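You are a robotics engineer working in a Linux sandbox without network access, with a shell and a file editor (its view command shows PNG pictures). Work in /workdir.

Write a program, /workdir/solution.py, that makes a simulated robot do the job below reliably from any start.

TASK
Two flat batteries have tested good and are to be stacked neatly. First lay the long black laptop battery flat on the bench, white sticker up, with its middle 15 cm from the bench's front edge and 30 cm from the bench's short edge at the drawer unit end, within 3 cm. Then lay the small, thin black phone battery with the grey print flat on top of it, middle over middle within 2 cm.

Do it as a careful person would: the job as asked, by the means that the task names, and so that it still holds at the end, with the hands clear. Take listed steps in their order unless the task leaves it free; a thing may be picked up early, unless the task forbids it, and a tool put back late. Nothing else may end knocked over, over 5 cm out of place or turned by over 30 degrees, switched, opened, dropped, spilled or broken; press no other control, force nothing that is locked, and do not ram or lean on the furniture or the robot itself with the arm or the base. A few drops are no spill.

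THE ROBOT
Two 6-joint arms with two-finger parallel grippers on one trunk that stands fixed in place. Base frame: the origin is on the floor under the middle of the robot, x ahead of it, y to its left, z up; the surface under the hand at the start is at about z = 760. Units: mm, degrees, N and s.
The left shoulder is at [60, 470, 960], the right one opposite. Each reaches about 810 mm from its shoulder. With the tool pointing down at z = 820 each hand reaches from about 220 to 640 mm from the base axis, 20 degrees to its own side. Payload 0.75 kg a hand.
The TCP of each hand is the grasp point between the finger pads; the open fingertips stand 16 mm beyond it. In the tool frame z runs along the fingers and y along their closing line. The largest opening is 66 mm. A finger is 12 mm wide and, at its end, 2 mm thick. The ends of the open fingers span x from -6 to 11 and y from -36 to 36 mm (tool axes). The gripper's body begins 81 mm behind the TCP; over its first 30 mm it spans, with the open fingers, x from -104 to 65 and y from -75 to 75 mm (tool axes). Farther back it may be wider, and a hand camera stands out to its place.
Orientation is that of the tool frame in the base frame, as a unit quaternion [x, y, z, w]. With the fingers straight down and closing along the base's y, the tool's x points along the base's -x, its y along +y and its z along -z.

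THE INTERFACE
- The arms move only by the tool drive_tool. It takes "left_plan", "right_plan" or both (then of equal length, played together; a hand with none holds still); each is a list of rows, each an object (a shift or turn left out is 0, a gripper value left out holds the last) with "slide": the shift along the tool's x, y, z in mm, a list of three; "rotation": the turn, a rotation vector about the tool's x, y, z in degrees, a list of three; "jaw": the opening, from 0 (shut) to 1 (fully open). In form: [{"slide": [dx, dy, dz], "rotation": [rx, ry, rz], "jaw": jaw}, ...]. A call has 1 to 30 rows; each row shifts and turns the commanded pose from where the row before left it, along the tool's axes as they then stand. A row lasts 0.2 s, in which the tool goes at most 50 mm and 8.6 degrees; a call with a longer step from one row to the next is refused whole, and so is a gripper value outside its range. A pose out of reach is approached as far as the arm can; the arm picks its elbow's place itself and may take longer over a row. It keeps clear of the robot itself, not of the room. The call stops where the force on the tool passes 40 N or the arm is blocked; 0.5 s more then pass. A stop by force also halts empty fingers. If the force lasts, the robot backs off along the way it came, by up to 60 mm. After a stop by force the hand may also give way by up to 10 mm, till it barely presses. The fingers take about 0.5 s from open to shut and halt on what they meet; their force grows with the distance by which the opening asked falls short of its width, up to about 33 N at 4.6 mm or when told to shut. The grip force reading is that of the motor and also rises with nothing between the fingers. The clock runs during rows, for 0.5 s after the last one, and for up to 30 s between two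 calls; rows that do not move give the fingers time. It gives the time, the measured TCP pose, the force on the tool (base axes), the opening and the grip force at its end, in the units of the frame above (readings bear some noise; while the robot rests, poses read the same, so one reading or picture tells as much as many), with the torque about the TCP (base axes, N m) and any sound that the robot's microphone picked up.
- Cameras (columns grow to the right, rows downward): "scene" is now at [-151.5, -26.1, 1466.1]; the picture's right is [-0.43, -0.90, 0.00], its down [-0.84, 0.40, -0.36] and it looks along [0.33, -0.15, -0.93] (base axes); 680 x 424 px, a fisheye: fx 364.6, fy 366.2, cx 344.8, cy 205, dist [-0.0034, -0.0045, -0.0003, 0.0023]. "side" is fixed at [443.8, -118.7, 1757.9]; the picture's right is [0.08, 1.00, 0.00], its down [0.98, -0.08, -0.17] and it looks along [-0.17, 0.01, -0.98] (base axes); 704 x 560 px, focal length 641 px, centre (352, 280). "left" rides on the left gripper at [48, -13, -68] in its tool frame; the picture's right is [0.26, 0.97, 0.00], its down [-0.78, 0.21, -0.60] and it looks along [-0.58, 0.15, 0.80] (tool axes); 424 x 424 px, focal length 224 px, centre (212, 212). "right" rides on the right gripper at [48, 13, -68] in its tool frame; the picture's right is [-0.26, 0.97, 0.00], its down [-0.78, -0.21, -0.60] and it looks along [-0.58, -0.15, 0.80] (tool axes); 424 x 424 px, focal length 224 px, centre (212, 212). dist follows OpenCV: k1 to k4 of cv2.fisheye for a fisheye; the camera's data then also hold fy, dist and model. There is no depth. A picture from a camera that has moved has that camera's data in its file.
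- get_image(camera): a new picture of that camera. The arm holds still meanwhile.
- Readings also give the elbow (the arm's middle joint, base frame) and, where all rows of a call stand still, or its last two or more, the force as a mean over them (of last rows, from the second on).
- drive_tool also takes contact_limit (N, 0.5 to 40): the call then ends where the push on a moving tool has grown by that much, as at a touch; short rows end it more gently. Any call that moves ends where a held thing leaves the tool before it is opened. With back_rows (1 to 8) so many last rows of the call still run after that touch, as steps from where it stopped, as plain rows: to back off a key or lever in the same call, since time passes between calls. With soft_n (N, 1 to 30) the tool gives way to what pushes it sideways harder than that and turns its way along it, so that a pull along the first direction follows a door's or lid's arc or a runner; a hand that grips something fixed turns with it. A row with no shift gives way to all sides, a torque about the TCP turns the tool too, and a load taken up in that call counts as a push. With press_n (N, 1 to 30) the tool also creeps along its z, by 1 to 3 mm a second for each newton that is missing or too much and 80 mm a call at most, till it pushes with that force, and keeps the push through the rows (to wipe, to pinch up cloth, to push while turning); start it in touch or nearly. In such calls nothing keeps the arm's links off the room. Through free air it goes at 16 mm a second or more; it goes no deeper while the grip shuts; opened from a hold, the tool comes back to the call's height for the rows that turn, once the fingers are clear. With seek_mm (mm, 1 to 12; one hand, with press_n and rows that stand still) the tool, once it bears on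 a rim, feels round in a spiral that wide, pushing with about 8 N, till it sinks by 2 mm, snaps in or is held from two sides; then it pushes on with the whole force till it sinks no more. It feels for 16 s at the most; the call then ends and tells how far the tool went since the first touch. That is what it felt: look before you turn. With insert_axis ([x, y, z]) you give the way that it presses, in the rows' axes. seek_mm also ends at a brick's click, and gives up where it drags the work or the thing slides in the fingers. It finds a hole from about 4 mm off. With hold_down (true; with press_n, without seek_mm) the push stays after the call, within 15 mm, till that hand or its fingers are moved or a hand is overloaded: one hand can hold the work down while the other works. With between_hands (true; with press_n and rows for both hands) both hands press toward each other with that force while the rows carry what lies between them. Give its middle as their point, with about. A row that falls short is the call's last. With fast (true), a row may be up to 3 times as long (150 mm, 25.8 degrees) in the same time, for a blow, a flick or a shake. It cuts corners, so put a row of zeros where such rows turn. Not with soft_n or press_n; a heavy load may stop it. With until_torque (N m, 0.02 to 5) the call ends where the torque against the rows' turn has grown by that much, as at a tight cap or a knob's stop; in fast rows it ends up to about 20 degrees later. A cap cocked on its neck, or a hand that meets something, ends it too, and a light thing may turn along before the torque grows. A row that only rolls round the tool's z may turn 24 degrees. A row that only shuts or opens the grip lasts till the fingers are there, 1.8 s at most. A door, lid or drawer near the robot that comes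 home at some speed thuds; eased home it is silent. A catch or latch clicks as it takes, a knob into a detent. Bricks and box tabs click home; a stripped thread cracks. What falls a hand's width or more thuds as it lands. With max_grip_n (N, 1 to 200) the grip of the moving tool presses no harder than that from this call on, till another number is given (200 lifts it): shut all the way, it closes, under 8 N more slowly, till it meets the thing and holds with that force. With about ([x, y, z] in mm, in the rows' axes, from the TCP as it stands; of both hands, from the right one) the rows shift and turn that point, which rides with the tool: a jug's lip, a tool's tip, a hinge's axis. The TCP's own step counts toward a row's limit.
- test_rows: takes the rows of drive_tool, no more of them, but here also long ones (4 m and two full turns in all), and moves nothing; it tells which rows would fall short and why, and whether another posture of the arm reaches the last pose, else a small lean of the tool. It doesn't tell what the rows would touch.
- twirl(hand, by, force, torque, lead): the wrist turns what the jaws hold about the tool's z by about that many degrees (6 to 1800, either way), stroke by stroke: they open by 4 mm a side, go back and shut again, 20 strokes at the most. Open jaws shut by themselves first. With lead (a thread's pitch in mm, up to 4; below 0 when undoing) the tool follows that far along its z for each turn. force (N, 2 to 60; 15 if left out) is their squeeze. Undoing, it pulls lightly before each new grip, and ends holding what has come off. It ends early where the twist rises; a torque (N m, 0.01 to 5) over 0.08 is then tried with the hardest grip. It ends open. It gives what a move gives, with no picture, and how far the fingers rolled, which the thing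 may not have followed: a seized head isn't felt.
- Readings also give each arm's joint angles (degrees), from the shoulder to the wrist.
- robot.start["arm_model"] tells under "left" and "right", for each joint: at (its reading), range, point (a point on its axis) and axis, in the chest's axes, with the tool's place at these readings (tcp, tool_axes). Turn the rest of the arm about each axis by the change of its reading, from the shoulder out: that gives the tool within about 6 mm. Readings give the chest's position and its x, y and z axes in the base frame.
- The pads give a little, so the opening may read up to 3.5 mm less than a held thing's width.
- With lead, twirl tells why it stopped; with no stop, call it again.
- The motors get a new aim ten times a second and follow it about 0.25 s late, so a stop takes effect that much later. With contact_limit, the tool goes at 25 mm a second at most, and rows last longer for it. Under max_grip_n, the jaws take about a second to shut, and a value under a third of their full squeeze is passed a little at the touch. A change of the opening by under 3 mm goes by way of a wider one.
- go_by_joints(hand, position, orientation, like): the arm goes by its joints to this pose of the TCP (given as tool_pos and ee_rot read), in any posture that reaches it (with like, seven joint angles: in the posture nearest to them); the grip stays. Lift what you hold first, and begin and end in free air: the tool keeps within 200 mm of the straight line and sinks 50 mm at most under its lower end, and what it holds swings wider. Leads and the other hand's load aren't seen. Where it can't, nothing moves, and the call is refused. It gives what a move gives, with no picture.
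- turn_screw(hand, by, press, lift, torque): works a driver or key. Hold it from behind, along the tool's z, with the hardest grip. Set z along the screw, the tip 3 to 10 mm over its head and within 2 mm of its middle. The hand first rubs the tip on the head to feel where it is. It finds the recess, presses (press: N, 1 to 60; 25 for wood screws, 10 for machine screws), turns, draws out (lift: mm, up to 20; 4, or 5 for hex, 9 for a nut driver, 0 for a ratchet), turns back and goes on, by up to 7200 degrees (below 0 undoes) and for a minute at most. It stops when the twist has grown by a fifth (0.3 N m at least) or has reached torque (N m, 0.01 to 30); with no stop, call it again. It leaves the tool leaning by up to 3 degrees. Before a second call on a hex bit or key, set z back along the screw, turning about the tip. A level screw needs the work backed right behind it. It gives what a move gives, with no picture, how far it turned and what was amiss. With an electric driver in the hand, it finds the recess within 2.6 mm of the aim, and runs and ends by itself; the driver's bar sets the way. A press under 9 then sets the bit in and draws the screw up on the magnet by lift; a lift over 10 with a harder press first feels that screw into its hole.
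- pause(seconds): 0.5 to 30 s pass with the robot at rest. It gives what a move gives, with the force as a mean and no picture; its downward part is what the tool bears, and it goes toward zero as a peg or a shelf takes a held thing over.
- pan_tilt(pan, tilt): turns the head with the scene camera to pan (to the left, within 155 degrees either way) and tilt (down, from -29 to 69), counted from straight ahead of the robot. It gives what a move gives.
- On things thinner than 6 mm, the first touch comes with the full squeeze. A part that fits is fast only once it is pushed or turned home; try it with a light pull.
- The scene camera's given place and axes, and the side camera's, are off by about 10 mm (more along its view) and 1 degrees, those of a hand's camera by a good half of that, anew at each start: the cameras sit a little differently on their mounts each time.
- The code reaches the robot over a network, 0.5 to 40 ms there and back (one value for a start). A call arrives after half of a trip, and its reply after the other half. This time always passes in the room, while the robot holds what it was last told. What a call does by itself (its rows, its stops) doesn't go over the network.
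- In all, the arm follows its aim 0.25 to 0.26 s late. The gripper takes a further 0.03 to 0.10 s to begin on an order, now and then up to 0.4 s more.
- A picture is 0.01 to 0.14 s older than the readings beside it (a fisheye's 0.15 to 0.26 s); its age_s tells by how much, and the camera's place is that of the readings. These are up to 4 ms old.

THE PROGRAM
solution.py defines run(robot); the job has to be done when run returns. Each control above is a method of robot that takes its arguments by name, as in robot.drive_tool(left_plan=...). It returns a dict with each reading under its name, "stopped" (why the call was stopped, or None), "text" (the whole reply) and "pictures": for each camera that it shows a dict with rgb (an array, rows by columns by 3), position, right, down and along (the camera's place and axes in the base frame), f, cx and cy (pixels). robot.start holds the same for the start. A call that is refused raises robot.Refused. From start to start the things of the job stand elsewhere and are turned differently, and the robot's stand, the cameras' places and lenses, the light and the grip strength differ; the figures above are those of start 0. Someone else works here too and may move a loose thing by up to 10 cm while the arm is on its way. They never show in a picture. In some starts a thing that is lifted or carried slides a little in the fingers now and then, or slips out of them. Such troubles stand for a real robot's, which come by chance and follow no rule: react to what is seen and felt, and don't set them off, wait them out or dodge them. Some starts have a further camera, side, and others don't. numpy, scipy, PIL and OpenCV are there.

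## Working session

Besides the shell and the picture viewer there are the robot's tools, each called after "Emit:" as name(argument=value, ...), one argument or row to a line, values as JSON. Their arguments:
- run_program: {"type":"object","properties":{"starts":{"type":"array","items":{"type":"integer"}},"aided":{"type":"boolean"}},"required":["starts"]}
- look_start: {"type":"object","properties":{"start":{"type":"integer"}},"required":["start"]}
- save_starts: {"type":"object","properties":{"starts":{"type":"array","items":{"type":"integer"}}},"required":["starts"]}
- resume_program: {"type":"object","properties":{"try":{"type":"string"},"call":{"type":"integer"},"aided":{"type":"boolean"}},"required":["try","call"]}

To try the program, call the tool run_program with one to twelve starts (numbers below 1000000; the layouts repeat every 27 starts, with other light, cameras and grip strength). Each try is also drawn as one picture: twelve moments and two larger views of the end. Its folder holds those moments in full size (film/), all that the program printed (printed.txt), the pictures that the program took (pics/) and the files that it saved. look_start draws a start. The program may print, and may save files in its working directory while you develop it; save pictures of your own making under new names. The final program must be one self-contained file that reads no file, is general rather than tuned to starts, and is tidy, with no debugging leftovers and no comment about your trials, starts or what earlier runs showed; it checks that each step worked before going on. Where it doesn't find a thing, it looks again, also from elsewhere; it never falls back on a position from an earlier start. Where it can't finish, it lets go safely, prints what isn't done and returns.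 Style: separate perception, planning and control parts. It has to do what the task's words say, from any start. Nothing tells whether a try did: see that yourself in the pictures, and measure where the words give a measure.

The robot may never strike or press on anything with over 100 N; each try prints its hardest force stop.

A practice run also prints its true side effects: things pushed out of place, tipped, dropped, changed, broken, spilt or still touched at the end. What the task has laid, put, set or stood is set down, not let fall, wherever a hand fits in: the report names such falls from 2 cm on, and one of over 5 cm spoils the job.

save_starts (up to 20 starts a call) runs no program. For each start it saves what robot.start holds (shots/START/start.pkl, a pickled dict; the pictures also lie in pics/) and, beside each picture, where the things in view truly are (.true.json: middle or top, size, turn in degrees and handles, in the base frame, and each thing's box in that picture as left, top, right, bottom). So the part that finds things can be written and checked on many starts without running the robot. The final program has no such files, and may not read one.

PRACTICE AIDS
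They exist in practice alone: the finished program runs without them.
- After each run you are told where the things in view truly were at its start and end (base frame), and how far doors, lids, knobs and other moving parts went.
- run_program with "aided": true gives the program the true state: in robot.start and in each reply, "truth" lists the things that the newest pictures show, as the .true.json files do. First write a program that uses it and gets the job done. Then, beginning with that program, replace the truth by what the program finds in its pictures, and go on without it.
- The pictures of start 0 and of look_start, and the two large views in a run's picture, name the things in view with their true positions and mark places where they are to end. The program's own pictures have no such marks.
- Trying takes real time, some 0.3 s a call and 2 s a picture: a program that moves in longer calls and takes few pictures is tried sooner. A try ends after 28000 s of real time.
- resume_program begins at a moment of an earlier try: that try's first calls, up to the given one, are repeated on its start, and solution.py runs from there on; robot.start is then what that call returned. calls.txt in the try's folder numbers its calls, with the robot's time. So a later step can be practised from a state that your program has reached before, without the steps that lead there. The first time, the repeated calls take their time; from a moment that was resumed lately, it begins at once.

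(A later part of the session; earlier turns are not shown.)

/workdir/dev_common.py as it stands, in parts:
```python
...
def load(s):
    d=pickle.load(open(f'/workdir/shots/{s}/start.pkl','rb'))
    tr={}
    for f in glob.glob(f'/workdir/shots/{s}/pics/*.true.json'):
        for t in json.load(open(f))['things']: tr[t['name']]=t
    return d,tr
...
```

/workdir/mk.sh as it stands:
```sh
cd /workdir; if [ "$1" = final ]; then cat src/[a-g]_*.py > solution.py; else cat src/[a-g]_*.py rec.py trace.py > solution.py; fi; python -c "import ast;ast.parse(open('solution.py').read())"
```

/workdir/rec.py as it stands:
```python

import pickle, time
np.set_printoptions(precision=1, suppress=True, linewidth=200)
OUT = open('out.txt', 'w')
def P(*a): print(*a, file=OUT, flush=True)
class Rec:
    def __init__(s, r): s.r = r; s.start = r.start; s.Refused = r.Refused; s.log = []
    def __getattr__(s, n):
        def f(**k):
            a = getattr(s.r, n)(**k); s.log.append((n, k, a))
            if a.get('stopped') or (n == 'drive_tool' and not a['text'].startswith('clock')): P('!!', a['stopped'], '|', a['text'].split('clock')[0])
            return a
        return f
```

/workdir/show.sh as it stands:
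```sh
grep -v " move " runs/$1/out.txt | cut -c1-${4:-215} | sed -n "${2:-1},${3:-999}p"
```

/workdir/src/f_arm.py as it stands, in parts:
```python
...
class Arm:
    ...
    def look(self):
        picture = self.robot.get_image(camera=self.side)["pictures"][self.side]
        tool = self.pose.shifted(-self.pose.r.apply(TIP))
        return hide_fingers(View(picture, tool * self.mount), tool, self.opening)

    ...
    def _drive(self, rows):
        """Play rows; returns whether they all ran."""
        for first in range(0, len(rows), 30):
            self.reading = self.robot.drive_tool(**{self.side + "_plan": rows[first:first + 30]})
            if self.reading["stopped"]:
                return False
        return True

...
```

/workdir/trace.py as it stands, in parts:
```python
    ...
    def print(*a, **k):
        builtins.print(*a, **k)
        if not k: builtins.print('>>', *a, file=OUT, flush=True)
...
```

```bash
cd /workdir && grep -n -B4 -A4 '!!' runs/018_start1008/out.txt | cut -c1-260; echo; sh show.sh 018_start1008 1 70 230
```

```text
43-#69 move    l at [513.  -53.9 815.5] err [ 0.3 -1.  -0.3] F [17.3, -21.1, 0.0] w 65.9 
44-#71 move    l at [510.8 -51.  845.6] err [ -2.1   2.9 -14.8] F [-2.4, 3.4, -9.4] w 65.9 [5s]
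45-#73 set_jaws l 66.0 -> 65.9 at [513.2 -54.1 861.5] 
46->> Setback: the laptop battery was not where it had been seen.
47:!! stopped in row 3 (left hand): the force on the tool passed its limit at 40 N (the readings are from after the stop); the commanded pose is now the measured one | 
48-#85 measure_scene [([ 194.9 -166.   760. ] y-43.0 t0.0), {laptop: ([463.7 -13.4 776. ] y-138.4 t0.0), phone : ([622.3 114.5 765. ] y168.2 t0.0)}] uv [ 92.5 295.   16. ] T[474.0, -11.0, 768.0] y-140 t0 T[639.0, 112.0, 762.0] y166 t0 [14s]
49-#85 measure_scene uverr [-0.7 -2.7] [14s]
50-#85 choose_grip Grip(side='right', heading=180, lean=16, twist=180, back=0) spare 52 46 place ([509.2 -48.9 776. ] y47.0 t0.0) 
51-#89 observe laptop ([475.4 -18.1 772.3] y-133.0 t0.0) s0.95 tip-top [-1.4 11.8 93.9] hand [174.4  14.8   1.8] skew [0.3 2.6 0. ] T[474.0, -11.0, 768.0] y-140 t0 
--
85-#131 observe laptop ([517.9 -52.1 778.4] y-142.4 t0.0) s0.98 tip-top [-8.4 -1.1 81. ] hand [93.  31.5 -1.9] skew [-0.9  2.   0. ] T[520.0, -46.0, 768.0] y-141 t0 
86-#132 move    l at [516.2 -52.8 815.2] err [-1.7 -0.8 -0.7] F [-18.5, 19.4, 3.5] w 65.9 
87-#133 observe laptop ([518.  -50.  778.5] y-142.2 t0.0) s0.98 tip-top [ 1.1 -3.2 36.8] hand [89.6 31.2 -0.2] skew [-0.4  2.3  0. ] T[520.0, -46.0, 768.0] y-141 t0 
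88-#134 set_jaws l 65.0 -> 65.9 at [516.4 -53.  815.4] 
89:!! stopped in row 3 (left hand): the force on the tool passed its limit at 40 N (the readings are from after the stop); the commanded pose is now the measured one | 
90-#139 observe phone  ([637.  108.9 766.4] y163.3 t0.0) s0.99 tip-top [-14.4   4.   91.3] hand [-174.7   30.    -0.7] skew [-0.5  1.4 -0. ] T[639.0, 112.0, 762.0] y166 t0 
91-#140 move    l at [638.8 109.3 844.4] err [ 1.8  0.4 10.4] F [-24.6, 17.0, 2.4] w 65.9 [4s]
92-#141 move    l at [638.5 108.9 834.1] err [ 1.4 -0.   0.1] F [-27.2, 19.9, 0.9] w 65.9 
93-#142 observe phone  ([637.1 109.6 766.8] y163.4 t0.0) s0.99 tip-top [ 1.5 -0.3 67.3] hand [-180.1   31.4   -0.8] skew [-0.8  1.8 -0. ] T[639.0, 112.0, 762.0] y166 t0 

#5 calibrate_mount [ 44.7 -13.  -68.1] 0.99 
#10 calibrate_mount [ 50.5  15.4 -68.7] 1.00 
#21 measure_scene [([ 196.9 -165.7  760. ] y-42.5 t0.0), {laptop: ([ 568.1 -197.3  776. ] y-132.3 t0.0), phone : ([622.6 116.1 765. ] y168.5 t0.0)}] uv [295.  227.5  16. ] T[573.0, -201.0, 768.0] y-135 t0 T[639.0, 112.0, 762.0] y1
#21 measure_scene uverr [-2.6 -5.8] [15s]
#21 choose_grip Grip(side='right', heading=180, lean=18, twist=180, back=0) spare 88 50 place ([510.2 -45.9 776. ] y47.5 t0.0) 
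#25 observe laptop ([ 570.1 -203.4  770.3] y-127.3 t0.0) s0.96 tip-top [ 1.9  6.1 77.7] hand [174.9  17.3   3.3] skew [ 1.7  1.8 -0. ] T[573.0, -201.0, 768.0] y-135 t0 
#27 observe laptop ([ 568.7 -201.2  769.9] y-127.2 t0.0) s0.95 tip-top [-0.7 -0.7 56.6] hand [179.8  18.1   1.4] skew [ 2.7  2.4 -0. ] T[573.0, -201.0, 768.0] y-135 t0 
#29 observe laptop ([ 568.9 -199.2  771.1] y-127.0 t0.0) s0.90 tip-top [-1.8 -2.8 24.1] hand [179.9  19.2   0.5] skew [3.4 2.2 0. ] T[573.0, -201.0, 768.0] y-135 t0 
#31 observe laptop ([ 569.8 -198.4  771.6] y-126.9 t0.0) s0.91 tip-top [-1.1  0.9 10.1] hand [179.9  18.    1. ] skew [4.6 3.4 0. ] T[573.0, -201.0, 768.0] y-135 t0 
#33 observe laptop ([ 570.  -198.4  772.6] y-126.9 t0.0) s0.94 tip-top [  0.3  -0.9 -12. ] hand [179.9  18.6  -1.7] skew [3.9 1.8 0. ] T[573.0, -201.0, 768.0] y-135 t0 
#34 set_jaws r 0 -> 36.5 at [ 568.6 -195.7  760. ] 
#44 look_at_load load [ -3.3  -0.1 -12. ] [179.7  17.   -1.1] s0.91 at ([510.9 -46.5 787.4] y-132.1 t1.4) T[513.0, -47.0, 781.0] y-139 t1 
#50 lower_until_touch err [1.9 0.8 1.7] [15s]
#51 set_jaws r 59.0 -> 58.6 at [514.5 -46.4 761.2] 
#53 set_jaws r 66.0 -> 65.6 at [512.2 -48.1 794.1] 
#62 measure_scene [([ 195.9 -168.8  760. ] y-42.5 t0.0), {laptop: ([507.3 -47.2 776. ] y-138.4 t0.0), phone : ([624.3 115.2 765. ] y168.1 t0.0)}] uv [147.5 300.   16. ] T[516.0, -47.0, 768.0] y-140 t0 T[639.0, 112.0, 762.0] y166 t
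#62 measure_scene uverr [-0.9 -1.9] [10s]
#62 choose_grip Grip(side='left', heading=180, lean=32, twist=270, back=0) spare 42 33 place ([507.3 -47.2 781. ] y-138.4 t0.0) 
#66 observe laptop ([512.7 -53.  778.2] y-141.5 t0.0) s0.97 tip-top [-7.1 -1.5 82.7] hand [93.  31.5 -2. ] skew [-0.9  1.9  0. ] T[516.0, -47.0, 768.0] y-140 t0 
#73 set_jaws l 66.0 -> 65.9 at [513.2 -54.1 861.5] 
>> Setback: the laptop battery was not where it had been seen.
!! stopped in row 3 (left hand): the force on the tool passed its limit at 40 N (the readings are from after the stop); the commanded pose is now the measured one | 
#85 measure_scene [([ 194.9 -166.   760. ] y-43.0 t0.0), {laptop: ([463.7 -13.4 776. ] y-138.4 t0.0), phone : ([622.3 114.5 765. ] y168.2 t0.0)}] uv [ 92.5 295.   16. ] T[474.0, -11.0, 768.0] y-140 t0 T[639.0, 112.0, 762.0] y166 t
#85 measure_scene uverr [-0.7 -2.7] [14s]
#85 choose_grip Grip(side='right', heading=180, lean=16, twist=180, back=0) spare 52 46 place ([509.2 -48.9 776. ] y47.0 t0.0) 
#89 observe laptop ([475.4 -18.1 772.3] y-133.0 t0.0) s0.95 tip-top [-1.4 11.8 93.9] hand [174.4  14.8   1.8] skew [0.3 2.6 0. ] T[474.0, -11.0, 768.0] y-140 t0 
#91 observe laptop ([471.3 -12.7 772.1] y-132.6 t0.0) s0.94 tip-top [-2.  -6.4 51.6] hand [179.4  16.7   3.3] skew [2.9 4.4 0.1] T[474.0, -11.0, 768.0] y-140 t0 
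#93 observe laptop ([473.4 -11.1 772.8] y-132.3 t0.0) s0.94 tip-top [-2.1 -0.1 24.4] hand [180.2  16.1   0.1] skew [3.2 4.5 0.1] T[474.0, -11.0, 768.0] y-140 t0 
#98 observe laptop ([473.8 -10.9 773.3] y-132.3 t0.0) s0.93 tip-top [-1.3  0.   8.1] hand [180.1  16.4   0. ] skew [3.7 4.1 0.1] T[474.0, -11.0, 768.0] y-140 t0 
#101 observe laptop ([473.  -10.9 774.7] y-132.4 t0.0) s0.92 tip-top [  0.7  -1.1 -12.9] hand [180.   16.5  -2. ] skew [2.8 2.3 0.1] T[474.0, -11.0, 768.0] y-140 t0 
#102 set_jaws r 0 -> 36.5 at [474.3 -10.9 761.6] 
#109 look_at_load load [ -2.8  -0.1 -12.6] [179.9  16.4  -0.9] s0.91 at ([517.7 -46.7 788.6] y-133.0 t1.1) T[519.0, -47.0, 782.0] y-140 t0 
#115 lower_until_touch err [ 0.6  1.5 -0.4] [15s]
#116 set_jaws r 59.0 -> 58.6 at [519.4 -44.6 761.1] 
#118 set_jaws r 66.0 -> 65.6 at [518.9 -45.1 799. ] 
#127 measure_scene [([ 194.9 -169.3  760. ] y-42.5 t0.0), {laptop: ([511.5 -45.8 776. ] y-139.3 t0.0), phone : ([623.6 115.5 765. ] y168.3 t0.0)}] uv [150. 305.  16.] T[520.0, -46.0, 768.0] y-141 t0 T[639.0, 112.0, 762.0] y166 t0 
#127 measure_scene uverr [-0.5 -0.5] [10s]
#127 choose_grip Grip(side='left', heading=180, lean=32, twist=270, back=0) spare 43 32 place ([511.5 -45.8 781. ] y-139.3 t0.0) 
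#131 observe laptop ([517.9 -52.1 778.4] y-142.4 t0.0) s0.98 tip-top [-8.4 -1.1 81. ] hand [93.  31.5 -1.9] skew [-0.9  2.   0. ] T[520.0, -46.0, 768.0] y-141 t0 
#133 observe laptop ([518.  -50.  778.5] y-142.2 t0.0) s0.98 tip-top [ 1.1 -3.2 36.8] hand [89.6 31.2 -0.2] skew [-0.4  2.3  0. ] T[520.0, -46.0, 768.0] y-141 t0 
#134 set_jaws l 65.0 -> 65.9 at [516.4 -53.  815.4] 
!! stopped in row 3 (left hand): the force on the tool passed its limit at 40 N (the readings are from after the stop); the commanded pose is now the measured one | 
#139 observe phone  ([637.  108.9 766.4] y163.3 t0.0) s0.99 tip-top [-14.4   4.   91.3] hand [-174.7   30.    -0.7] skew [-0.5  1.4 -0. ] T[639.0, 112.0, 762.0] y166 t0 
#142 observe phone  ([637.1 109.6 766.8] y163.4 t0.0) s0.99 tip-top [ 1.5 -0.3 67.3] hand [-180.1   31.4   -0.8] skew [-0.8  1.8 -0. ] T[639.0, 112.0, 762.0] y166 t0 
#144 observe phone  ([637.6 110.1 766.5] y163.3 t0.0) s0.99 tip-top [ 0.8  1.1 38.2] hand [-180.    32.3    0.9] skew [-0.   1.5 -0. ] T[639.0, 112.0, 762.0] y166 t0 
#147 observe phone  ([637.5 110.1 766.1] y163.2 t0.0) s0.99 tip-top [-0.4 -0.8 10.7] hand [-180.    31.7    0.1] skew [ 0.   1.5 -0. ] T[639.0, 112.0, 762.0] y166 t0 
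#151 lower_until_touch err [ 1.7 -1.5  1.7] [9s]
#152 observe phone  ([638.  110.1 766.4] y163.4 t0.0) s0.98 tip-top [ 1.6 -1.1 -1. ] hand [-180.4   32.5    0.2] skew [ 0.1  1.9 -0. ] T[639.0, 112.0, 762.0] y166 t0 
#153 set_jaws l 0 -> 41.9 at [639.1 108.4 765.5] 
#169 look_at_load load [ 1.2  0.3 -2.1] [179.6  32.7   0.2] s0.93 at ([519.1 -49.1 797.9] y128.2 t0.1) T[520.0, -47.0, 793.0] y130 t1 
#175 lower_until_touch err [ 0.6 -1.9  0.2] [16s]
#176 set_jaws l 65.0 -> 64.6 at [523.3 -49.9 782.7] 
#179 set_jaws l 66.0 -> 64.6 at [522.5 -51.6 830.2] 
#189 measure_scene [([ 194.1 -163.4  760. ] y-43.0 t0.0), {laptop: ([501.2 -43.  776. ] y-140.9 t0.0), phone : ([502.2 -46.2 781. ] y130.5 t0.0)}] uv [142.5 297.5  16. ] T[512.0, -44.0, 768.0] y-143 t0 T[511.0, -48.0, 778.0] y128 
#189 measure_scene uverr [-0.9 -3.7] [11s]
>> Done: the laptop battery lies 143 mm from the front edge and 298 mm from the short edge, with the phone battery 3 mm off its middle.
```

```bash
cd /workdir && sh mk.sh final && md5sum solution.py final_v1.py
```

```text
2cfe519d99aaeea2bc3c49001237e917  solution.py
2cfe519d99aaeea2bc3c49001237e917  final_v1.py
```

Emit:
run_program(
  starts=[1012,1013,1014,1015,1016,1017,1018,1019,1020,1021,1022,1023],
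  aided=false,
)

```text
start 1012: the program ran to its end; ended at 297 s after 186 calls; force stops 0; side effects: none; picture: runs/019_start1012/film.png
truly, at the start (base frame, mm): laptop battery middle [561.0, -188.0, 768.0], turned -135.0 degrees; bench end top [537.0, -99.0, 760.0], turned -135.0 degrees; phone battery middle [618.0, 139.0, 762.0], turned -111.0 degrees; print key middle [514.0, -429.0, 831.0], slid to -0.0 (shut 0.0, open 2.0); label printer middle [561.0, -436.0, 802.0], turned -135.0 degrees; red test probe middle [675.0, -201.0, 765.0], turned -138.0 degrees; black test probe middle [690.0, -223.0, 765.0], turned -138.0 degrees; second network plug middle [677.0, 16.0, 765.0], turned -135.0 degrees; computer power button middle [667.0, -434.0, 796.0], slid to -0.0 (shut 0.0, open 2.0); first network plug middle [705.0, 45.0, 765.0], turned -135.0 degrees
truly, at the end (base frame, mm): laptop battery middle [518.0, -45.0, 768.0], turned -136.0 degrees; bench end top [537.0, -99.0, 760.0], turned -135.0 degrees; phone battery middle [521.0, -48.0, 778.0], turned -134.0 degrees; print key middle [514.0, -429.0, 831.0], slid to -0.0 (shut 0.0, open 2.0)
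truly, parts that move: print key slides from 0 (shut) to 2 (open) mm: -0 at the start, -0 to -0 on the way, -0 at the end; computer power button slides from 0 (shut) to 2 (open) mm: -0 at the start, -0 to -0 on the way, -0 at the end; meter dial turns from -60 (shut) to 60 (open) degrees: -60 at the start, -60 to -60 on the way, -60 at the end; top drawer slides from 0 (shut) to 400 (open) mm: 0 at the start, 0 to 0 on the way, 0 at the end; cable test key slides from 0 (shut) to 2 (open) mm: -0 at the start, -0 to -0 on the way, -0 at the end; mouse main button slides from 0 (shut) to 1 (open) mm: -0 at the start, -0 to -0 on the way, -0 at the end
Setback: the laptop battery has been moved.
Done: the laptop battery lies 148 mm from the front edge and 300 mm from the short edge, with the phone battery 5 mm off its middle.

start 1013: the program ran to its end; ended at 313 s after 221 calls; force stops 0; side effects: none; picture: runs/019_start1013/film.png
truly, at the start (base frame, mm): laptop battery middle [467.0, -88.0, 768.0], turned -90.0 degrees; bench end top [400.0, -40.0, 760.0], turned -90.0 degrees; phone battery middle [309.0, 180.0, 762.0], turned -131.0 degrees; first network plug middle [417.0, 180.0, 765.0], turned -90.0 degrees; second network plug middle [417.0, 140.0, 765.0], turned -90.0 degrees; blue memory bundle middle [506.0, 261.0, 785.0], turned -114.0 degrees; blue patch lead middle [477.0, 123.0, 763.0]; green memory bundle middle [520.0, 285.0, 770.0], turned -126.0 degrees; cable test key middle [562.0, 256.0, 785.0], slid to -0.0 (shut 0.0, open 2.0); clear memory tray middle [523.0, 283.0, 768.0], turned -126.0 degrees; red test lead middle [588.0, 204.0, 788.0]; meter dial middle [604.0, 138.0, 800.0], turned to -60.0 degrees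 (shut -60.0, open 60.0); black banana plug middle [596.0, 93.0, 795.0], turned -166.0 degrees; multimeter middle [602.0, 144.0, 778.0], turned -166.0 degrees; cable tester middle [586.0, 263.0, 772.0], turned -136.0 degrees; computer mouse middle [499.0, 372.0, 774.0], turned -102.0 degrees
truly, at the end (base frame, mm): laptop battery middle [352.0, -17.0, 768.0], turned -93.0 degrees; bench end top [400.0, -40.0, 760.0], turned -90.0 degrees; phone battery middle [353.0, -20.0, 778.0], turned -93.0 degrees; monitor panel middle [747.0, 507.0, 950.0], turned to -0.0 degrees (shut 0.0, open 15.0)
truly, parts that move: cable test key slides from 0 (shut) to 2 (open) mm: -0 at the start, -0 to -0 on the way, -0 at the end; meter dial turns from -60 (shut) to 60 (open) degrees: -60 at the start, -60 to -60 on the way, -60 at the end; monitor panel turns from 0 (shut) to 15 (open) degrees: -0 at the start, -0 to -0 on the way, -0 at the end; print key slides from 0 (shut) to 2 (open) mm: -0 at the start, -0 to -0 on the way, -0 at the end; computer power button slides from 0 (shut) to 2 (open) mm: -0 at the start, -0 to -0 on the way, -0 at the end; mouse main button slides from 0 (shut) to 1 (open) mm: -0 at the start, -0 to -0 on the way, -0 at the end; second network plug latch slides from 0 (shut) to 1 (open) mm: -0 at the start, -0 to -0 on the way, -0 at the end; first network plug latch slides from 0 (shut) to 1 (open) mm: -0 at the start, -0 to -0 on the way, -0 at the end
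Setback: the fingers did not get round the phone battery.
Done: the laptop battery lies 150 mm from the front edge and 300 mm from the short edge, with the phone battery 2 mm off its middle.

start 1014: the program ran to its end; ended at 185 s after 126 calls; force stops 0; side effects: none; picture: runs/019_start1014/film.png
truly, at the start (base frame, mm): laptop battery middle [483.0, -200.0, 768.0], turned -90.0 degrees; bench end top [400.0, -140.0, 760.0], turned -90.0 degrees; phone battery middle [292.0, 112.0, 762.0], turned -83.0 degrees; first network plug middle [417.0, 80.0, 765.0], turned -90.0 degrees; second network plug middle [417.0, 40.0, 765.0], turned -90.0 degrees; print key middle [617.0, -390.0, 831.0], slid to -0.0 (shut 0.0, open 2.0); blue patch lead middle [477.0, 23.0, 763.0]; blue memory bundle middle [506.0, 161.0, 785.0], turned -114.0 degrees; label printer middle [655.0, -362.0, 802.0], turned -90.0 degrees; green memory bundle middle [520.0, 185.0, 770.0], turned -126.0 degrees; red test probe middle [569.0, -115.0, 765.0], turned -93.0 degrees; clear memory tray middle [522.0, 183.0, 768.0], turned -126.0 degrees; cable test key middle [562.0, 156.0, 785.0], slid to -0.0 (shut 0.0, open 2.0); black test probe middle [595.0, -120.0, 765.0], turned -93.0 degrees; red test lead middle [588.0, 104.0, 788.0]; computer mouse middle [499.0, 272.0, 774.0], turned -102.0 degrees
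truly, at the end (base frame, mm): laptop battery middle [352.0, -118.0, 768.0], turned -88.0 degrees; bench end top [400.0, -140.0, 760.0], turned -90.0 degrees; phone battery middle [352.0, -118.0, 778.0], turned -88.0 degrees; monitor panel middle [747.0, 407.0, 950.0], turned to -0.0 degrees (shut 0.0, open 15.0); ashtray collar middle [670.0, 439.0, 847.0], turned -102.0 degrees
truly, parts that move: print key slides from 0 (shut) to 2 (open) mm: -0 at the start, -0 to -0 on the way, -0 at the end; cable test key slides from 0 (shut) to 2 (open) mm: -0 at the start, -0 to -0 on the way, -0 at the end; monitor panel turns from 0 (shut) to 15 (open) degrees: -0 at the start, -0 to -0 on the way, -0 at the end; computer power button slides from 0 (shut) to 2 (open) mm: -0 at the start, -0 to -0 on the way, -0 at the end; meter dial turns from -60 (shut) to 60 (open) degrees: -60 at the start, -60 to -60 on the way, -60 at the end; mouse main button slides from 0 (shut) to 1 (open) mm: -0 at the start, -0 to -0 on the way, -0 at the end; mouse menu button slides from 0 (shut) to 1 (open) mm: -0 at the start, -0 to -0 on the way, -0 at the end; first network plug latch slides from 0 (shut) to 1 (open) mm: -0 at the start, -0 to -0 on the way, -0 at the end
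Done: the laptop battery lies 152 mm from the front edge and 302 mm from the short edge, with the phone battery 2 mm off its middle.

start 1015: the program ran to its end; ended at 200 s after 123 calls; force stops 0; side effects: none; picture: runs/019_start1015/film.png
truly, at the start (base frame, mm): laptop battery middle [553.0, -192.0, 768.0], turned -135.0 degrees; bench end top [537.0, -99.0, 760.0], turned -135.0 degrees; phone battery middle [631.0, 165.0, 762.0], turned 59.0 degrees; print key middle [514.0, -429.0, 831.0], slid to -0.0 (shut 0.0, open 2.0); red test probe middle [675.0, -201.0, 765.0], turned -138.0 degrees; label printer middle [561.0, -436.0, 802.0], turned -135.0 degrees; black test probe middle [690.0, -223.0, 765.0], turned -138.0 degrees; second network plug middle [677.0, 16.0, 765.0], turned -135.0 degrees; blue patch lead middle [707.0, -38.0, 763.0]; black test lead middle [752.0, -203.0, 774.0]; black banana plug middle [771.0, -144.0, 795.0], turned 149.0 degrees; first network plug middle [705.0, 45.0, 765.0], turned -135.0 degrees
truly, at the end (base frame, mm): laptop battery middle [514.0, -47.0, 768.0], turned -138.0 degrees; bench end top [537.0, -99.0, 760.0], turned -135.0 degrees; phone battery middle [513.0, -52.0, 778.0], turned 44.0 degrees
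truly, parts that move: print key slides from 0 (shut) to 2 (open) mm: -0 at the start, -0 to -0 on the way, -0 at the end; computer power button slides from 0 (shut) to 2 (open) mm: -0 at the start, -0 to -0 on the way, -0 at the end; meter dial turns from -60 (shut) to 60 (open) degrees: -60 at the start, -60 to -60 on the way, -60 at the end; top drawer slides from 0 (shut) to 400 (open) mm: 0 at the start, 0 to 0 on the way, 0 at the end; cable test key slides from 0 (shut) to 2 (open) mm: -0 at the start, -0 to -0 on the way, -0 at the end; second network plug latch slides from 0 (shut) to 1 (open) mm: -0 at the start, -0 to -0 on the way, -0 at the end; mouse main button slides from 0 (shut) to 1 (open) mm: -0 at the start, -0 to -0 on the way, -0 at the end; mouse wheel turns from 0 (shut) to 360 (open) degrees: 0 at the start, 0 to 0 on the way, 0 at the end
Done: the laptop battery lies 145 mm from the front edge and 300 mm from the short edge, with the phone battery 5 mm off its middle.

start 1016: the program ran to its end; ended at 190 s after 122 calls; force stops 0; side effects: none; picture: runs/019_start1016/film.png
truly, at the start (base frame, mm): laptop battery middle [557.0, -197.0, 768.0], turned -135.0 degrees; bench end top [537.0, -99.0, 760.0], turned -135.0 degrees; phone battery middle [609.0, 124.0, 762.0], turned -158.0 degrees; print key middle [514.0, -429.0, 831.0], slid to -0.0 (shut 0.0, open 2.0); label printer middle [561.0, -436.0, 802.0], turned -135.0 degrees; red test probe middle [675.0, -201.0, 765.0], turned -138.0 degrees; black test probe middle [690.0, -223.0, 765.0], turned -138.0 degrees; computer power button middle [667.0, -434.0, 796.0], slid to -0.0 (shut 0.0, open 2.0); blue patch lead middle [707.0, -38.0,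 763.0]; second network plug middle [677.0, 16.0, 765.0], turned -135.0 degrees; black test lead middle [752.0, -203.0, 774.0]; black banana plug middle [771.0, -143.0, 795.0], turned 149.0 degrees; first network plug middle [705.0, 45.0, 765.0], turned -135.0 degrees
truly, at the end (base frame, mm): laptop battery middle [513.0, -49.0, 768.0], turned -137.0 degrees; bench end top [537.0, -99.0, 760.0], turned -135.0 degrees; phone battery middle [513.0, -52.0, 778.0], turned 134.0 degrees; print key middle [514.0, -429.0, 831.0], slid to -0.0 (shut 0.0, open 2.0)
truly, parts that move: print key slides from 0 (shut) to 2 (open) mm: -0 at the start, -0 to -0 on the way, -0 at the end; computer power button slides from 0 (shut) to 2 (open) mm: -0 at the start, -0 to -0 on the way, -0 at the end; meter dial turns from -60 (shut) to 60 (open) degrees: -60 at the start, -60 to -60 on the way, -60 at the end; top drawer slides from 0 (shut) to 400 (open) mm: 0 at the start, 0 to 0 on the way, 0 at the end; cable test key slides from 0 (shut) to 2 (open) mm: -0 at the start, -0 to -0 on the way, -0 at the end; second network plug latch slides from 0 (shut) to 1 (open) mm: -0 at the start, -0 to -0 on the way, -0 at the end; first network plug latch slides from 0 (shut) to 1 (open) mm: -0 at the start, -0 to -0 on the way, -0 at the end; mouse main button slides from 0 (shut) to 1 (open) mm: -0 at the start, -0 to -0 on the way, -0 at the end
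Done: the laptop battery lies 148 mm from the front edge and 295 mm from the short edge, with the phone battery 3 mm off its middle.

start 1017: the program ran to its end; ended at 364 s after 231 calls; force stops 0; side effects: none; picture: runs/019_start1017/film.png
truly, at the start (base frame, mm): laptop battery middle [461.0, -88.0, 768.0], turned -90.0 degrees; bench end top [400.0, -40.0, 760.0], turned -90.0 degrees; phone battery middle [309.0, 157.0, 762.0], turned 73.0 degrees; second network plug middle [417.0, 140.0, 765.0], turned -90.0 degrees; first network plug middle [417.0, 180.0, 765.0], turned -90.0 degrees; blue patch lead middle [477.0, 123.0, 763.0]; print key middle [617.0, -290.0, 831.0], slid to -0.0 (shut 0.0, open 2.0); blue memory bundle middle [506.0, 261.0, 785.0], turned -114.0 degrees; red test probe middle [569.0, -15.0, 765.0], turned -93.0 degrees; black test probe middle [595.0, -20.0, 765.0], turned -93.0 degrees; label printer middle [655.0, -262.0, 802.0], turned -90.0 degrees; green memory bundle middle [520.0, 285.0, 770.0], turned -126.0 degrees; clear memory tray middle [523.0, 283.0, 768.0], turned -126.0 degrees; black banana plug middle [596.0, 93.0, 795.0], turned -166.0 degrees; cable test key middle [562.0, 256.0, 785.0], slid to -0.0 (shut 0.0, open 2.0); meter dial middle [604.0, 138.0, 800.0], turned to -60.0 degrees (shut -60.0, open 60.0)
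truly, at the end (base frame, mm): laptop battery middle [356.0, -25.0, 768.0], turned -93.0 degrees; bench end top [400.0, -40.0, 760.0], turned -90.0 degrees; phone battery middle [357.0, -27.0, 778.0], turned 87.0 degrees; monitor panel middle [747.0, 507.0, 950.0], turned to -0.0 degrees (shut 0.0, open 15.0)
truly, parts that move: print key slides from 0 (shut) to 2 (open) mm: -0 at the start, -0 to -0 on the way, -0 at the end; cable test key slides from 0 (shut) to 2 (open) mm: -0 at the start, -0 to -0 on the way, -0 at the end; meter dial turns from -60 (shut) to 60 (open) degrees: -60 at the start, -60 to -60 on the way, -60 at the end; computer power button slides from 0 (shut) to 2 (open) mm: -0 at the start, -0 to -0 on the way, -0 at the end; monitor panel turns from 0 (shut) to 15 (open) degrees: -0 at the start, -0 to -0 on the way, -0 at the end; second network plug latch slides from 0 (shut) to 1 (open) mm: -0 at the start, -0 to -0 on the way, -0 at the end; first network plug latch slides from 0 (shut) to 1 (open) mm: -0 at the start, -0 to -0 on the way, -0 at the end
Setback: the laptop battery was not where it had been seen.
Setback: the laptop battery slipped out of the fingers.
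Setback: the laptop battery slipped out of the fingers.
Setback: the laptop battery slipped out of the fingers.
Done: the laptop battery lies 155 mm from the front edge and 290 mm from the short edge, with the phone battery 2 mm off its middle.

start 1018: the program ran to its end; ended at 201 s after 128 calls; force stops 0; side effects: none; picture: runs/019_start1018/film.png
truly, at the start (base frame, mm): laptop battery middle [553.0, -181.0, 768.0], turned -135.0 degrees; bench end top [537.0, -99.0, 760.0], turned -135.0 degrees; phone battery middle [637.0, 114.0, 762.0], turned 28.0 degrees; print key middle [514.0, -429.0, 831.0], slid to -0.0 (shut 0.0, open 2.0); second network plug middle [677.0, 16.0, 765.0], turned -135.0 degrees; label printer middle [561.0, -436.0, 802.0], turned -135.0 degrees; first network plug middle [705.0, 45.0, 765.0], turned -135.0 degrees; red test probe middle [675.0, -201.0, 765.0], turned -138.0 degrees
truly, at the end (base frame, mm): laptop battery middle [524.0, -50.0, 768.0], turned -134.0 degrees; bench end top [537.0, -99.0, 760.0], turned -135.0 degrees; phone battery middle [525.0, -54.0, 778.0], turned 47.0 degrees; print key middle [514.0, -429.0, 831.0], slid to -0.0 (shut 0.0, open 2.0)
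truly, parts that move: print key slides from 0 (shut) to 2 (open) mm: -0 at the start, -0 to -0 on the way, -0 at the end; computer power button slides from 0 (shut) to 2 (open) mm: -0 at the start, -0 to -0 on the way, -0 at the end; meter dial turns from -60 (shut) to 60 (open) degrees: -60 at the start, -60 to -60 on the way, -60 at the end; top drawer slides from 0 (shut) to 400 (open) mm: 0 at the start, 0 to 0 on the way, 0 at the end; cable test key slides from 0 (shut) to 2 (open) mm: -0 at the start, -0 to -0 on the way, -0 at the end; second network plug latch slides from 0 (shut) to 1 (open) mm: -0 at the start, -0 to -0 on the way, -0 at the end; first network plug latch slides from 0 (shut) to 1 (open) mm: -0 at the start, -0 to -0 on the way, -0 at the end; mouse main button slides from 0 (shut) to 1 (open) mm: -0 at the start, -0 to -0 on the way, -0 at the end
Done: the laptop battery lies 152 mm from the front edge and 302 mm from the short edge, with the phone battery 4 mm off its middle.

start 1019: the program ran to its end; ended at 194 s after 125 calls; force stops 0; side effects: none; picture: runs/019_start1019/film.png
truly, at the start (base frame, mm): laptop battery middle [552.0, -196.0, 768.0], turned -135.0 degrees; bench end top [537.0, -99.0, 760.0], turned -135.0 degrees; phone battery middle [612.0, 143.0, 762.0], turned -178.0 degrees; print key middle [514.0, -429.0, 831.0], slid to -0.0 (shut 0.0, open 2.0); label printer middle [561.0, -436.0, 802.0], turned -135.0 degrees; red test probe middle [675.0, -201.0, 765.0], turned -138.0 degrees; black test probe middle [690.0, -223.0, 765.0], turned -138.0 degrees; computer power button middle [667.0, -434.0, 796.0], slid to -0.0 (shut 0.0, open 2.0); blue patch lead middle [707.0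, -38.0, 763.0]; second network plug middle [677.0, 16.0, 765.0], turned -135.0 degrees; black test lead middle [752.0, -203.0, 774.0]; black banana plug middle [771.0, -143.0, 795.0], turned 149.0 degrees; first network plug middle [705.0, 45.0, 765.0], turned -135.0 degrees
truly, at the end (base frame, mm): laptop battery middle [522.0, -51.0, 768.0], turned -134.0 degrees; bench end top [537.0, -99.0, 760.0], turned -135.0 degrees; phone battery middle [524.0, -53.0, 778.0], turned 137.0 degrees; print key middle [514.0, -429.0, 831.0], slid to -0.0 (shut 0.0, open 2.0)
truly, parts that move: print key slides from 0 (shut) to 2 (open) mm: -0 at the start, -0 to -0 on the way, -0 at the end; computer power button slides from 0 (shut) to 2 (open) mm: -0 at the start, -0 to -0 on the way, -0 at the end; meter dial turns from -60 (shut) to 60 (open) degrees: -60 at the start, -60 to -60 on the way, -60 at the end; top drawer slides from 0 (shut) to 400 (open) mm: 0 at the start, 0 to 0 on the way, 0 at the end; cable test key slides from 0 (shut) to 2 (open) mm: -0 at the start, -0 to -0 on the way, -0 at the end; second network plug latch slides from 0 (shut) to 1 (open) mm: -0 at the start, -0 to -0 on the way, -0 at the end; mouse main button slides from 0 (shut) to 1 (open) mm: -0 at the start, -0 to -0 on the way, -0 at the end; first network plug latch slides from 0 (shut) to 1 (open) mm: -0 at the start, -0 to -0 on the way, -0 at the end
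Done: the laptop battery lies 155 mm from the front edge and 303 mm from the short edge, with the phone battery 3 mm off its middle.

start 1020: the program ran to its end; ended at 194 s after 130 calls; force stops 0; side effects: none; picture: runs/019_start1020/film.png
truly, at the start (base frame, mm): laptop battery middle [563.0, -174.0, 768.0], turned -135.0 degrees; bench end top [537.0, -99.0, 760.0], turned -135.0 degrees; phone battery middle [630.0, 110.0, 762.0], turned 1.0 degrees; print key middle [514.0, -429.0, 831.0], slid to -0.0 (shut 0.0, open 2.0); red test probe middle [675.0, -201.0, 765.0], turned -138.0 degrees; label printer middle [561.0, -436.0, 802.0], turned -135.0 degrees; black test probe middle [690.0, -223.0, 765.0], turned -138.0 degrees; blue patch lead middle [707.0, -38.0, 763.0]; second network plug middle [677.0, 16.0, 765.0], turned -135.0 degrees; black test lead middle [752.0, -203.0, 774.0]; black banana plug middle [771.0, -144.0, 795.0], turned 149.0 degrees; computer power button middle [667.0, -434.0, 796.0], slid to -0.0 (shut 0.0, open 2.0); first network plug middle [705.0, 45.0, 765.0], turned -135.0 degrees; meter dial middle [808.0, -117.0, 800.0], turned to -60.0 degrees (shut -60.0, open 60.0); usb stick middle [752.0, -433.0, 832.0], turned -135.0 degrees; multimeter middle [811.0, -112.0, 778.0], turned 149.0 degrees
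truly, at the end (base frame, mm): laptop battery middle [520.0, -51.0, 768.0], turned -135.0 degrees; bench end top [537.0, -99.0, 760.0], turned -135.0 degrees; phone battery middle [520.0, -56.0, 778.0], turned -45.0 degrees; print key middle [514.0, -429.0, 831.0], slid to -0.0 (shut 0.0, open 2.0)
truly, parts that move: print key slides from 0 (shut) to 2 (open) mm: -0 at the start, -0 to -0 on the way, -0 at the end; computer power button slides from 0 (shut) to 2 (open) mm: -0 at the start, -0 to -0 on the way, -0 at the end; meter dial turns from -60 (shut) to 60 (open) degrees: -60 at the start, -60 to -60 on the way, -60 at the end; top drawer slides from 0 (shut) to 400 (open) mm: 0 at the start, 0 to 0 on the way, 0 at the end; cable test key slides from 0 (shut) to 2 (open) mm: -0 at the start, -0 to -0 on the way, -0 at the end; second network plug latch slides from 0 (shut) to 1 (open) mm: -0 at the start, -0 to -0 on the way, -0 at the end; first network plug latch slides from 0 (shut) to 1 (open) mm: -0 at the start, -0 to -0 on the way, -0 at the end; mouse main button slides from 0 (shut) to 1 (open) mm: -0 at the start, -0 to -0 on the way, -0 at the end
Done: the laptop battery lies 153 mm from the front edge and 298 mm from the short edge, with the phone battery 5 mm off its middle.

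start 1021: the program ran to its end; ended at 196 s after 129 calls; force stops 0; side effects: none; picture: runs/019_start1021/film.png
truly, at the start (base frame, mm): laptop battery middle [578.0, -192.0, 768.0], turned -135.0 degrees; bench end top [537.0, -99.0, 760.0], turned -135.0 degrees; phone battery middle [626.0, 113.0, 762.0], turned -33.0 degrees; print key middle [514.0, -429.0, 831.0], slid to -0.0 (shut 0.0, open 2.0); second network plug middle [677.0, 16.0, 765.0], turned -135.0 degrees; first network plug middle [705.0, 45.0, 765.0], turned -135.0 degrees; label printer middle [561.0, -436.0, 802.0], turned -135.0 degrees; blue patch lead middle [707.0, -38.0, 763.0]; red test probe middle [675.0, -201.0, 765.0], turned -138.0 degrees; black test probe middle [690.0, -223.0, 765.0], turned -138.0 degrees
truly, at the end (base frame, mm): laptop battery middle [512.0, -50.0, 768.0], turned -135.0 degrees; bench end top [537.0, -99.0, 760.0], turned -135.0 degrees; phone battery middle [513.0, -53.0, 778.0], turned -43.0 degrees; print key middle [514.0, -429.0, 831.0], slid to -0.0 (shut 0.0, open 2.0)
truly, parts that move: print key slides from 0 (shut) to 2 (open) mm: -0 at the start, -0 to -0 on the way, -0 at the end; computer power button slides from 0 (shut) to 2 (open) mm: -0 at the start, -0 to -0 on the way, -0 at the end; meter dial turns from -60 (shut) to 60 (open) degrees: -60 at the start, -60 to -60 on the way, -60 at the end; top drawer slides from 0 (shut) to 400 (open) mm: 0 at the start, 0 to 0 on the way, 0 at the end; cable test key slides from 0 (shut) to 2 (open) mm: -0 at the start, -0 to -0 on the way, -0 at the end; second network plug latch slides from 0 (shut) to 1 (open) mm: -0 at the start, -0 to -0 on the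 way, -0 at the end; first network plug latch slides from 0 (shut) to 1 (open) mm: -0 at the start, -0 to -0 on the way, -0 at the end; mouse main button slides from 0 (shut) to 1 (open) mm: -0 at the start, -0 to -0 on the way, -0 at the end
Done: the laptop battery lies 150 mm from the front edge and 295 mm from the short edge, with the phone battery 3 mm off its middle.

start 1022: the program ran to its end; ended at 202 s after 122 calls; force stops 0; side effects: none; picture: runs/019_start1022/film.png
truly, at the start (base frame, mm): laptop battery middle [576.0, -199.0, 768.0], turned -135.0 degrees; bench end top [537.0, -99.0, 760.0], turned -135.0 degrees; phone battery middle [632.0, 126.0, 762.0], turned 41.0 degrees; print key middle [514.0, -429.0, 831.0], slid to -0.0 (shut 0.0, open 2.0); label printer middle [561.0, -436.0, 802.0], turned -135.0 degrees; second network plug middle [677.0, 16.0, 765.0], turned -135.0 degrees
truly, at the end (base frame, mm): laptop battery middle [515.0, -48.0, 768.0], turned -138.0 degrees; bench end top [537.0, -99.0, 760.0], turned -135.0 degrees; phone battery middle [515.0, -52.0, 778.0], turned 43.0 degrees; print key middle [514.0, -429.0, 831.0], slid to -0.0 (shut 0.0, open 2.0)
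truly, parts that move: print key slides from 0 (shut) to 2 (open) mm: -0 at the start, -0 to -0 on the way, -0 at the end; computer power button slides from 0 (shut) to 2 (open) mm: -0 at the start, -0 to -0 on the way, -0 at the end; meter dial turns from -60 (shut) to 60 (open) degrees: -60 at the start, -60 to -60 on the way, -60 at the end; top drawer slides from 0 (shut) to 400 (open) mm: 0 at the start, 0 to 0 on the way, 0 at the end; cable test key slides from 0 (shut) to 2 (open) mm: -0 at the start, -0 to -0 on the way, -0 at the end; second network plug latch slides from 0 (shut) to 1 (open) mm: -0 at the start, -0 to -0 on the way, -0 at the end; mouse main button slides from 0 (shut) to 1 (open) mm: -0 at the start, -0 to -0 on the way, -0 at the end; mouse wheel turns from 0 (shut) to 360 (open) degrees: 0 at the start, 0 to 0 on the way, 0 at the end
Done: the laptop battery lies 145 mm from the front edge and 298 mm from the short edge, with the phone battery 4 mm off its middle.

start 1023: the program ran to its end; ended at 212 s after 136 calls; force stops 0; side effects: none; picture: runs/019_start1023/film.png
truly, at the start (base frame, mm): laptop battery middle [472.0, -189.0, 768.0], turned -90.0 degrees; bench end top [400.0, -140.0, 760.0], turned -90.0 degrees; phone battery middle [291.0, 114.0, 762.0], turned 97.0 degrees; first network plug middle [417.0, 80.0, 765.0], turned -90.0 degrees; second network plug middle [417.0, 40.0, 765.0], turned -90.0 degrees; blue patch lead middle [477.0, 23.0, 763.0]; blue memory bundle middle [506.0, 162.0, 785.0], turned -114.0 degrees; red test probe middle [569.0, -115.0, 765.0], turned -93.0 degrees; green memory bundle middle [520.0, 185.0, 770.0], turned -126.0 degrees; clear memory tray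 middle [522.0, 183.0, 768.0], turned -126.0 degrees; print key middle [617.0, -390.0, 831.0], slid to -0.0 (shut 0.0, open 2.0); cable test key middle [562.0, 156.0, 785.0], slid to -0.0 (shut 0.0, open 2.0); black test probe middle [595.0, -120.0, 765.0], turned -93.0 degrees; red test lead middle [587.0, 104.0, 788.0]; meter dial middle [604.0, 38.0, 800.0], turned to -60.0 degrees (shut -60.0, open 60.0); black banana plug middle [596.0, -7.0, 795.0], turned -166.0 degrees
truly, at the end (base frame, mm): laptop battery middle [351.0, -116.0, 768.0], turned -90.0 degrees; bench end top [400.0, -140.0, 760.0], turned -90.0 degrees; phone battery middle [352.0, -116.0, 778.0], turned 90.0 degrees; monitor panel middle [746.0, 407.0, 950.0], turned to -0.0 degrees (shut 0.0, open 15.0); print key middle [617.0, -390.0, 831.0], slid to -0.0 (shut 0.0, open 2.0)
truly, parts that move: print key slides from 0 (shut) to 2 (open) mm: -0 at the start, -0 to -0 on the way, -0 at the end; cable test key slides from 0 (shut) to 2 (open) mm: -0 at the start, -0 to -0 on the way, -0 at the end; meter dial turns from -60 (shut) to 60 (open) degrees: -60 at the start, -60 to -60 on the way, -60 at the end; computer power button slides from 0 (shut) to 2 (open) mm: -0 at the start, -0 to -0 on the way, -0 at the end; monitor panel turns from 0 (shut) to 15 (open) degrees: -0 at the start, -0 to -0 on the way, -0 at the end; mouse main button slides from 0 (shut) to 1 (open) mm: -0 at the start, -0 to -0 on the way, -0 at the end; mouse menu button slides from 0 (shut) to 1 (open) mm: -0 at the start, -0 to -0 on the way, -0 at the end
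Setback: the laptop battery was not where it had been seen.
Done: the laptop battery lies 150 mm from the front edge and 305 mm from the short edge, with the phone battery 2 mm off its middle.
```

```bash
cd /workdir && ls runs/019_start1013/pics | grep png | tr '\n' ' '; echo; awk '{print $1,$2,$4}' runs/019_start1013/calls.txt | sed -n 60,150p | sed 's/drive_tool/d/;s/get_image/IMG/' | tr '\n' '|'
```

```text
000_left.png 000_right.png 000_scene.png 000_side.png 003_left.png 006_left.png 010_right.png 012_right.png 015_scene.png 018_right.png 020_right.png 022_right.png 024_right.png 029_right.png 032_right.png 034_right.png 036_right.png 039_right.png 051_right.png 069_right.png 071_right.png 074_right.png 076_right.png 082_left.png 084_left.png 090_left.png 092_left.png 094_left.png 097_left.png 103_left.png 108_left.png 113_left.png 119_left.png 122_left.png 125_left.png 129_left.png 132_left.png 135_left.png 141_left.png 146_left.png 150_left.png 156_left.png 161_left.png 177_right.png 179_right.png 181_right.png 183_right.png 188_left.png 190_left.png 196_left.png 198_left.png 200_left.png 202_left.png 211_left.png 227_left.png 244_right.png 246_right.png 248_right.png 250_right.png 
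60 88.8 IMG|61 90.4 d|62 90.4 IMG|63 91.9 d|64 92.0 IMG|65 107.7 d|66 112.4 d|67 113.8 d|68 113.8 IMG|69 116.0 d|70 116.0 IMG|71 117.0 d|72 118.8 d|73 120.9 d|74 122.2 d|75 122.2 IMG|76 124.2 d|77 124.2 IMG|78 126.1 d|79 126.1 IMG|80 127.7 d|81 127.7 IMG|82 128.9 d|83 130.0 d|84 131.2 d|85 132.1 d|86 133.0 d|87 133.0 IMG|88 134.2 d|89 135.2 d|90 136.1 d|91 136.1 IMG|92 137.3 d|93 138.3 d|94 139.2 d|95 140.1 d|96 140.2 IMG|97 141.4 d|98 142.3 d|99 143.2 d|100 144.2 d|101 144.2 IMG|102 145.4 d|103 146.3 d|104 146.3 IMG|105 147.6 d|106 148.5 d|107 148.5 IMG|108 149.7 d|109 150.6 d|110 150.7 IMG|111 151.9 d|112 152.8 d|113 152.8 IMG|114 154.0 d|115 155.0 d|116 155.0 IMG|117 156.2 d|118 157.2 d|119 158.1 d|120 159.0 d|121 159.0 IMG|122 160.2 d|123 161.4 d|124 162.3 d|125 163.2 d|126 163.2 IMG|127 164.5 d|128 165.4 d|129 166.3 d|130 166.3 IMG|131 167.6 d|132 168.7 d|133 169.6 d|134 170.6 d|135 170.6 IMG|136 171.8 d|137 172.7 d|138 173.7 d|139 174.6 d|140 174.6 IMG|141 176.0 d|142 177.2 d|143 178.1 d|144 179.0 d|145 179.9 d|146 180.9 d|147 182.8 d|148 184.1 d|149 185.1 d|150 187.0 d|
```

```bash
cd /workdir && python - <<'EOF'
import cv2, numpy as np, json
d='runs/019_start1013/pics/'
names='090 092 094 097 103 108 113 119 122 125 129 132 135 141 146 150 156 161 198 200 202 211'.split()
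ims=[]
for n in names:
    im=cv2.imread(d+n+'_left.png'); j=json.load(open(d+n+'_left.json'))
    print(n, np.round(j['position'],1), np.round(j['along'],3), np.round(j['right'],3))
    im=cv2.resize(np.clip(im.astype(float)*1.6,0,255).astype(np.uint8),(260,260)); cv2.putText(im,n,(4,16),0,0.55,(0,255,255),1); ims.append(im)
while len(ims)%6: ims.append(np.zeros_like(ims[0]))
cv2.imwrite('m1013.png',np.vstack([np.hstack(ims[i:i+6]) for i in range(0,len(ims),6)]))
EOF
```

```text
090 [340.2 231.1 934.2] [-0.354 -0.658 -0.665] [ 0.901 -0.431 -0.053]
092 [342.2 237.5 902.1] [-0.365 -0.649 -0.668] [ 0.897 -0.436 -0.067]
094 [341.2 237.9 870.1] [-0.362 -0.651 -0.667] [ 0.899 -0.432 -0.067]
097 [339.1 237.1 845.1] [-0.377 -0.655 -0.655] [ 0.892 -0.447 -0.067]
103 [337.9 237.7 833.6] [-0.365 -0.654 -0.662] [ 0.896 -0.44  -0.06 ]
108 [338.4 238.  833.1] [-0.371 -0.657 -0.656] [ 0.893 -0.446 -0.059]
113 [337.6 238.1 833.6] [-0.364 -0.657 -0.66 ] [ 0.895 -0.442 -0.052]
119 [337.9 237.8 833.5] [-0.368 -0.656 -0.659] [ 0.892 -0.448 -0.051]
122 [339.2 235.9 833.7] [-0.365 -0.658 -0.659] [ 0.892 -0.45  -0.045]
125 [339.4 235.9 833.9] [-0.356 -0.66  -0.662] [ 0.897 -0.44  -0.044]
129 [339.4 235.7 833.9] [-0.358 -0.659 -0.662] [ 0.896 -0.442 -0.044]
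132 [339.6 235.4 833.9] [-0.364 -0.657 -0.66 ] [ 0.892 -0.451 -0.044]
135 [339.3 235.7 833.7] [-0.362 -0.658 -0.66 ] [ 0.894 -0.446 -0.046]
141 [338.9 236.3 833.9] [-0.355 -0.66  -0.662] [ 0.899 -0.435 -0.048]
146 [339.  236.2 833.9] [-0.36  -0.658 -0.662] [ 0.895 -0.443 -0.046]
150 [338.8 236.4 834. ] [-0.36  -0.658 -0.661] [ 0.895 -0.444 -0.045]
156 [338.3 236.7 833.8] [-0.358 -0.657 -0.663] [ 0.897 -0.438 -0.05 ]
161 [337.7 236.8 833.8] [-0.36  -0.656 -0.664] [ 0.897 -0.439 -0.052]
198 [342.  236.9 901.2] [-0.377 -0.642 -0.667] [ 0.892 -0.444 -0.076]
200 [340.9 237.8 868.8] [-0.364 -0.652 -0.665] [ 0.898 -0.436 -0.064]
202 [339.4 237.4 847.2] [-0.369 -0.657 -0.657] [ 0.897 -0.438 -0.066]
211 [337.8 237.2 833.2] [-0.365 -0.656 -0.661] [ 0.897 -0.437 -0.062]
```

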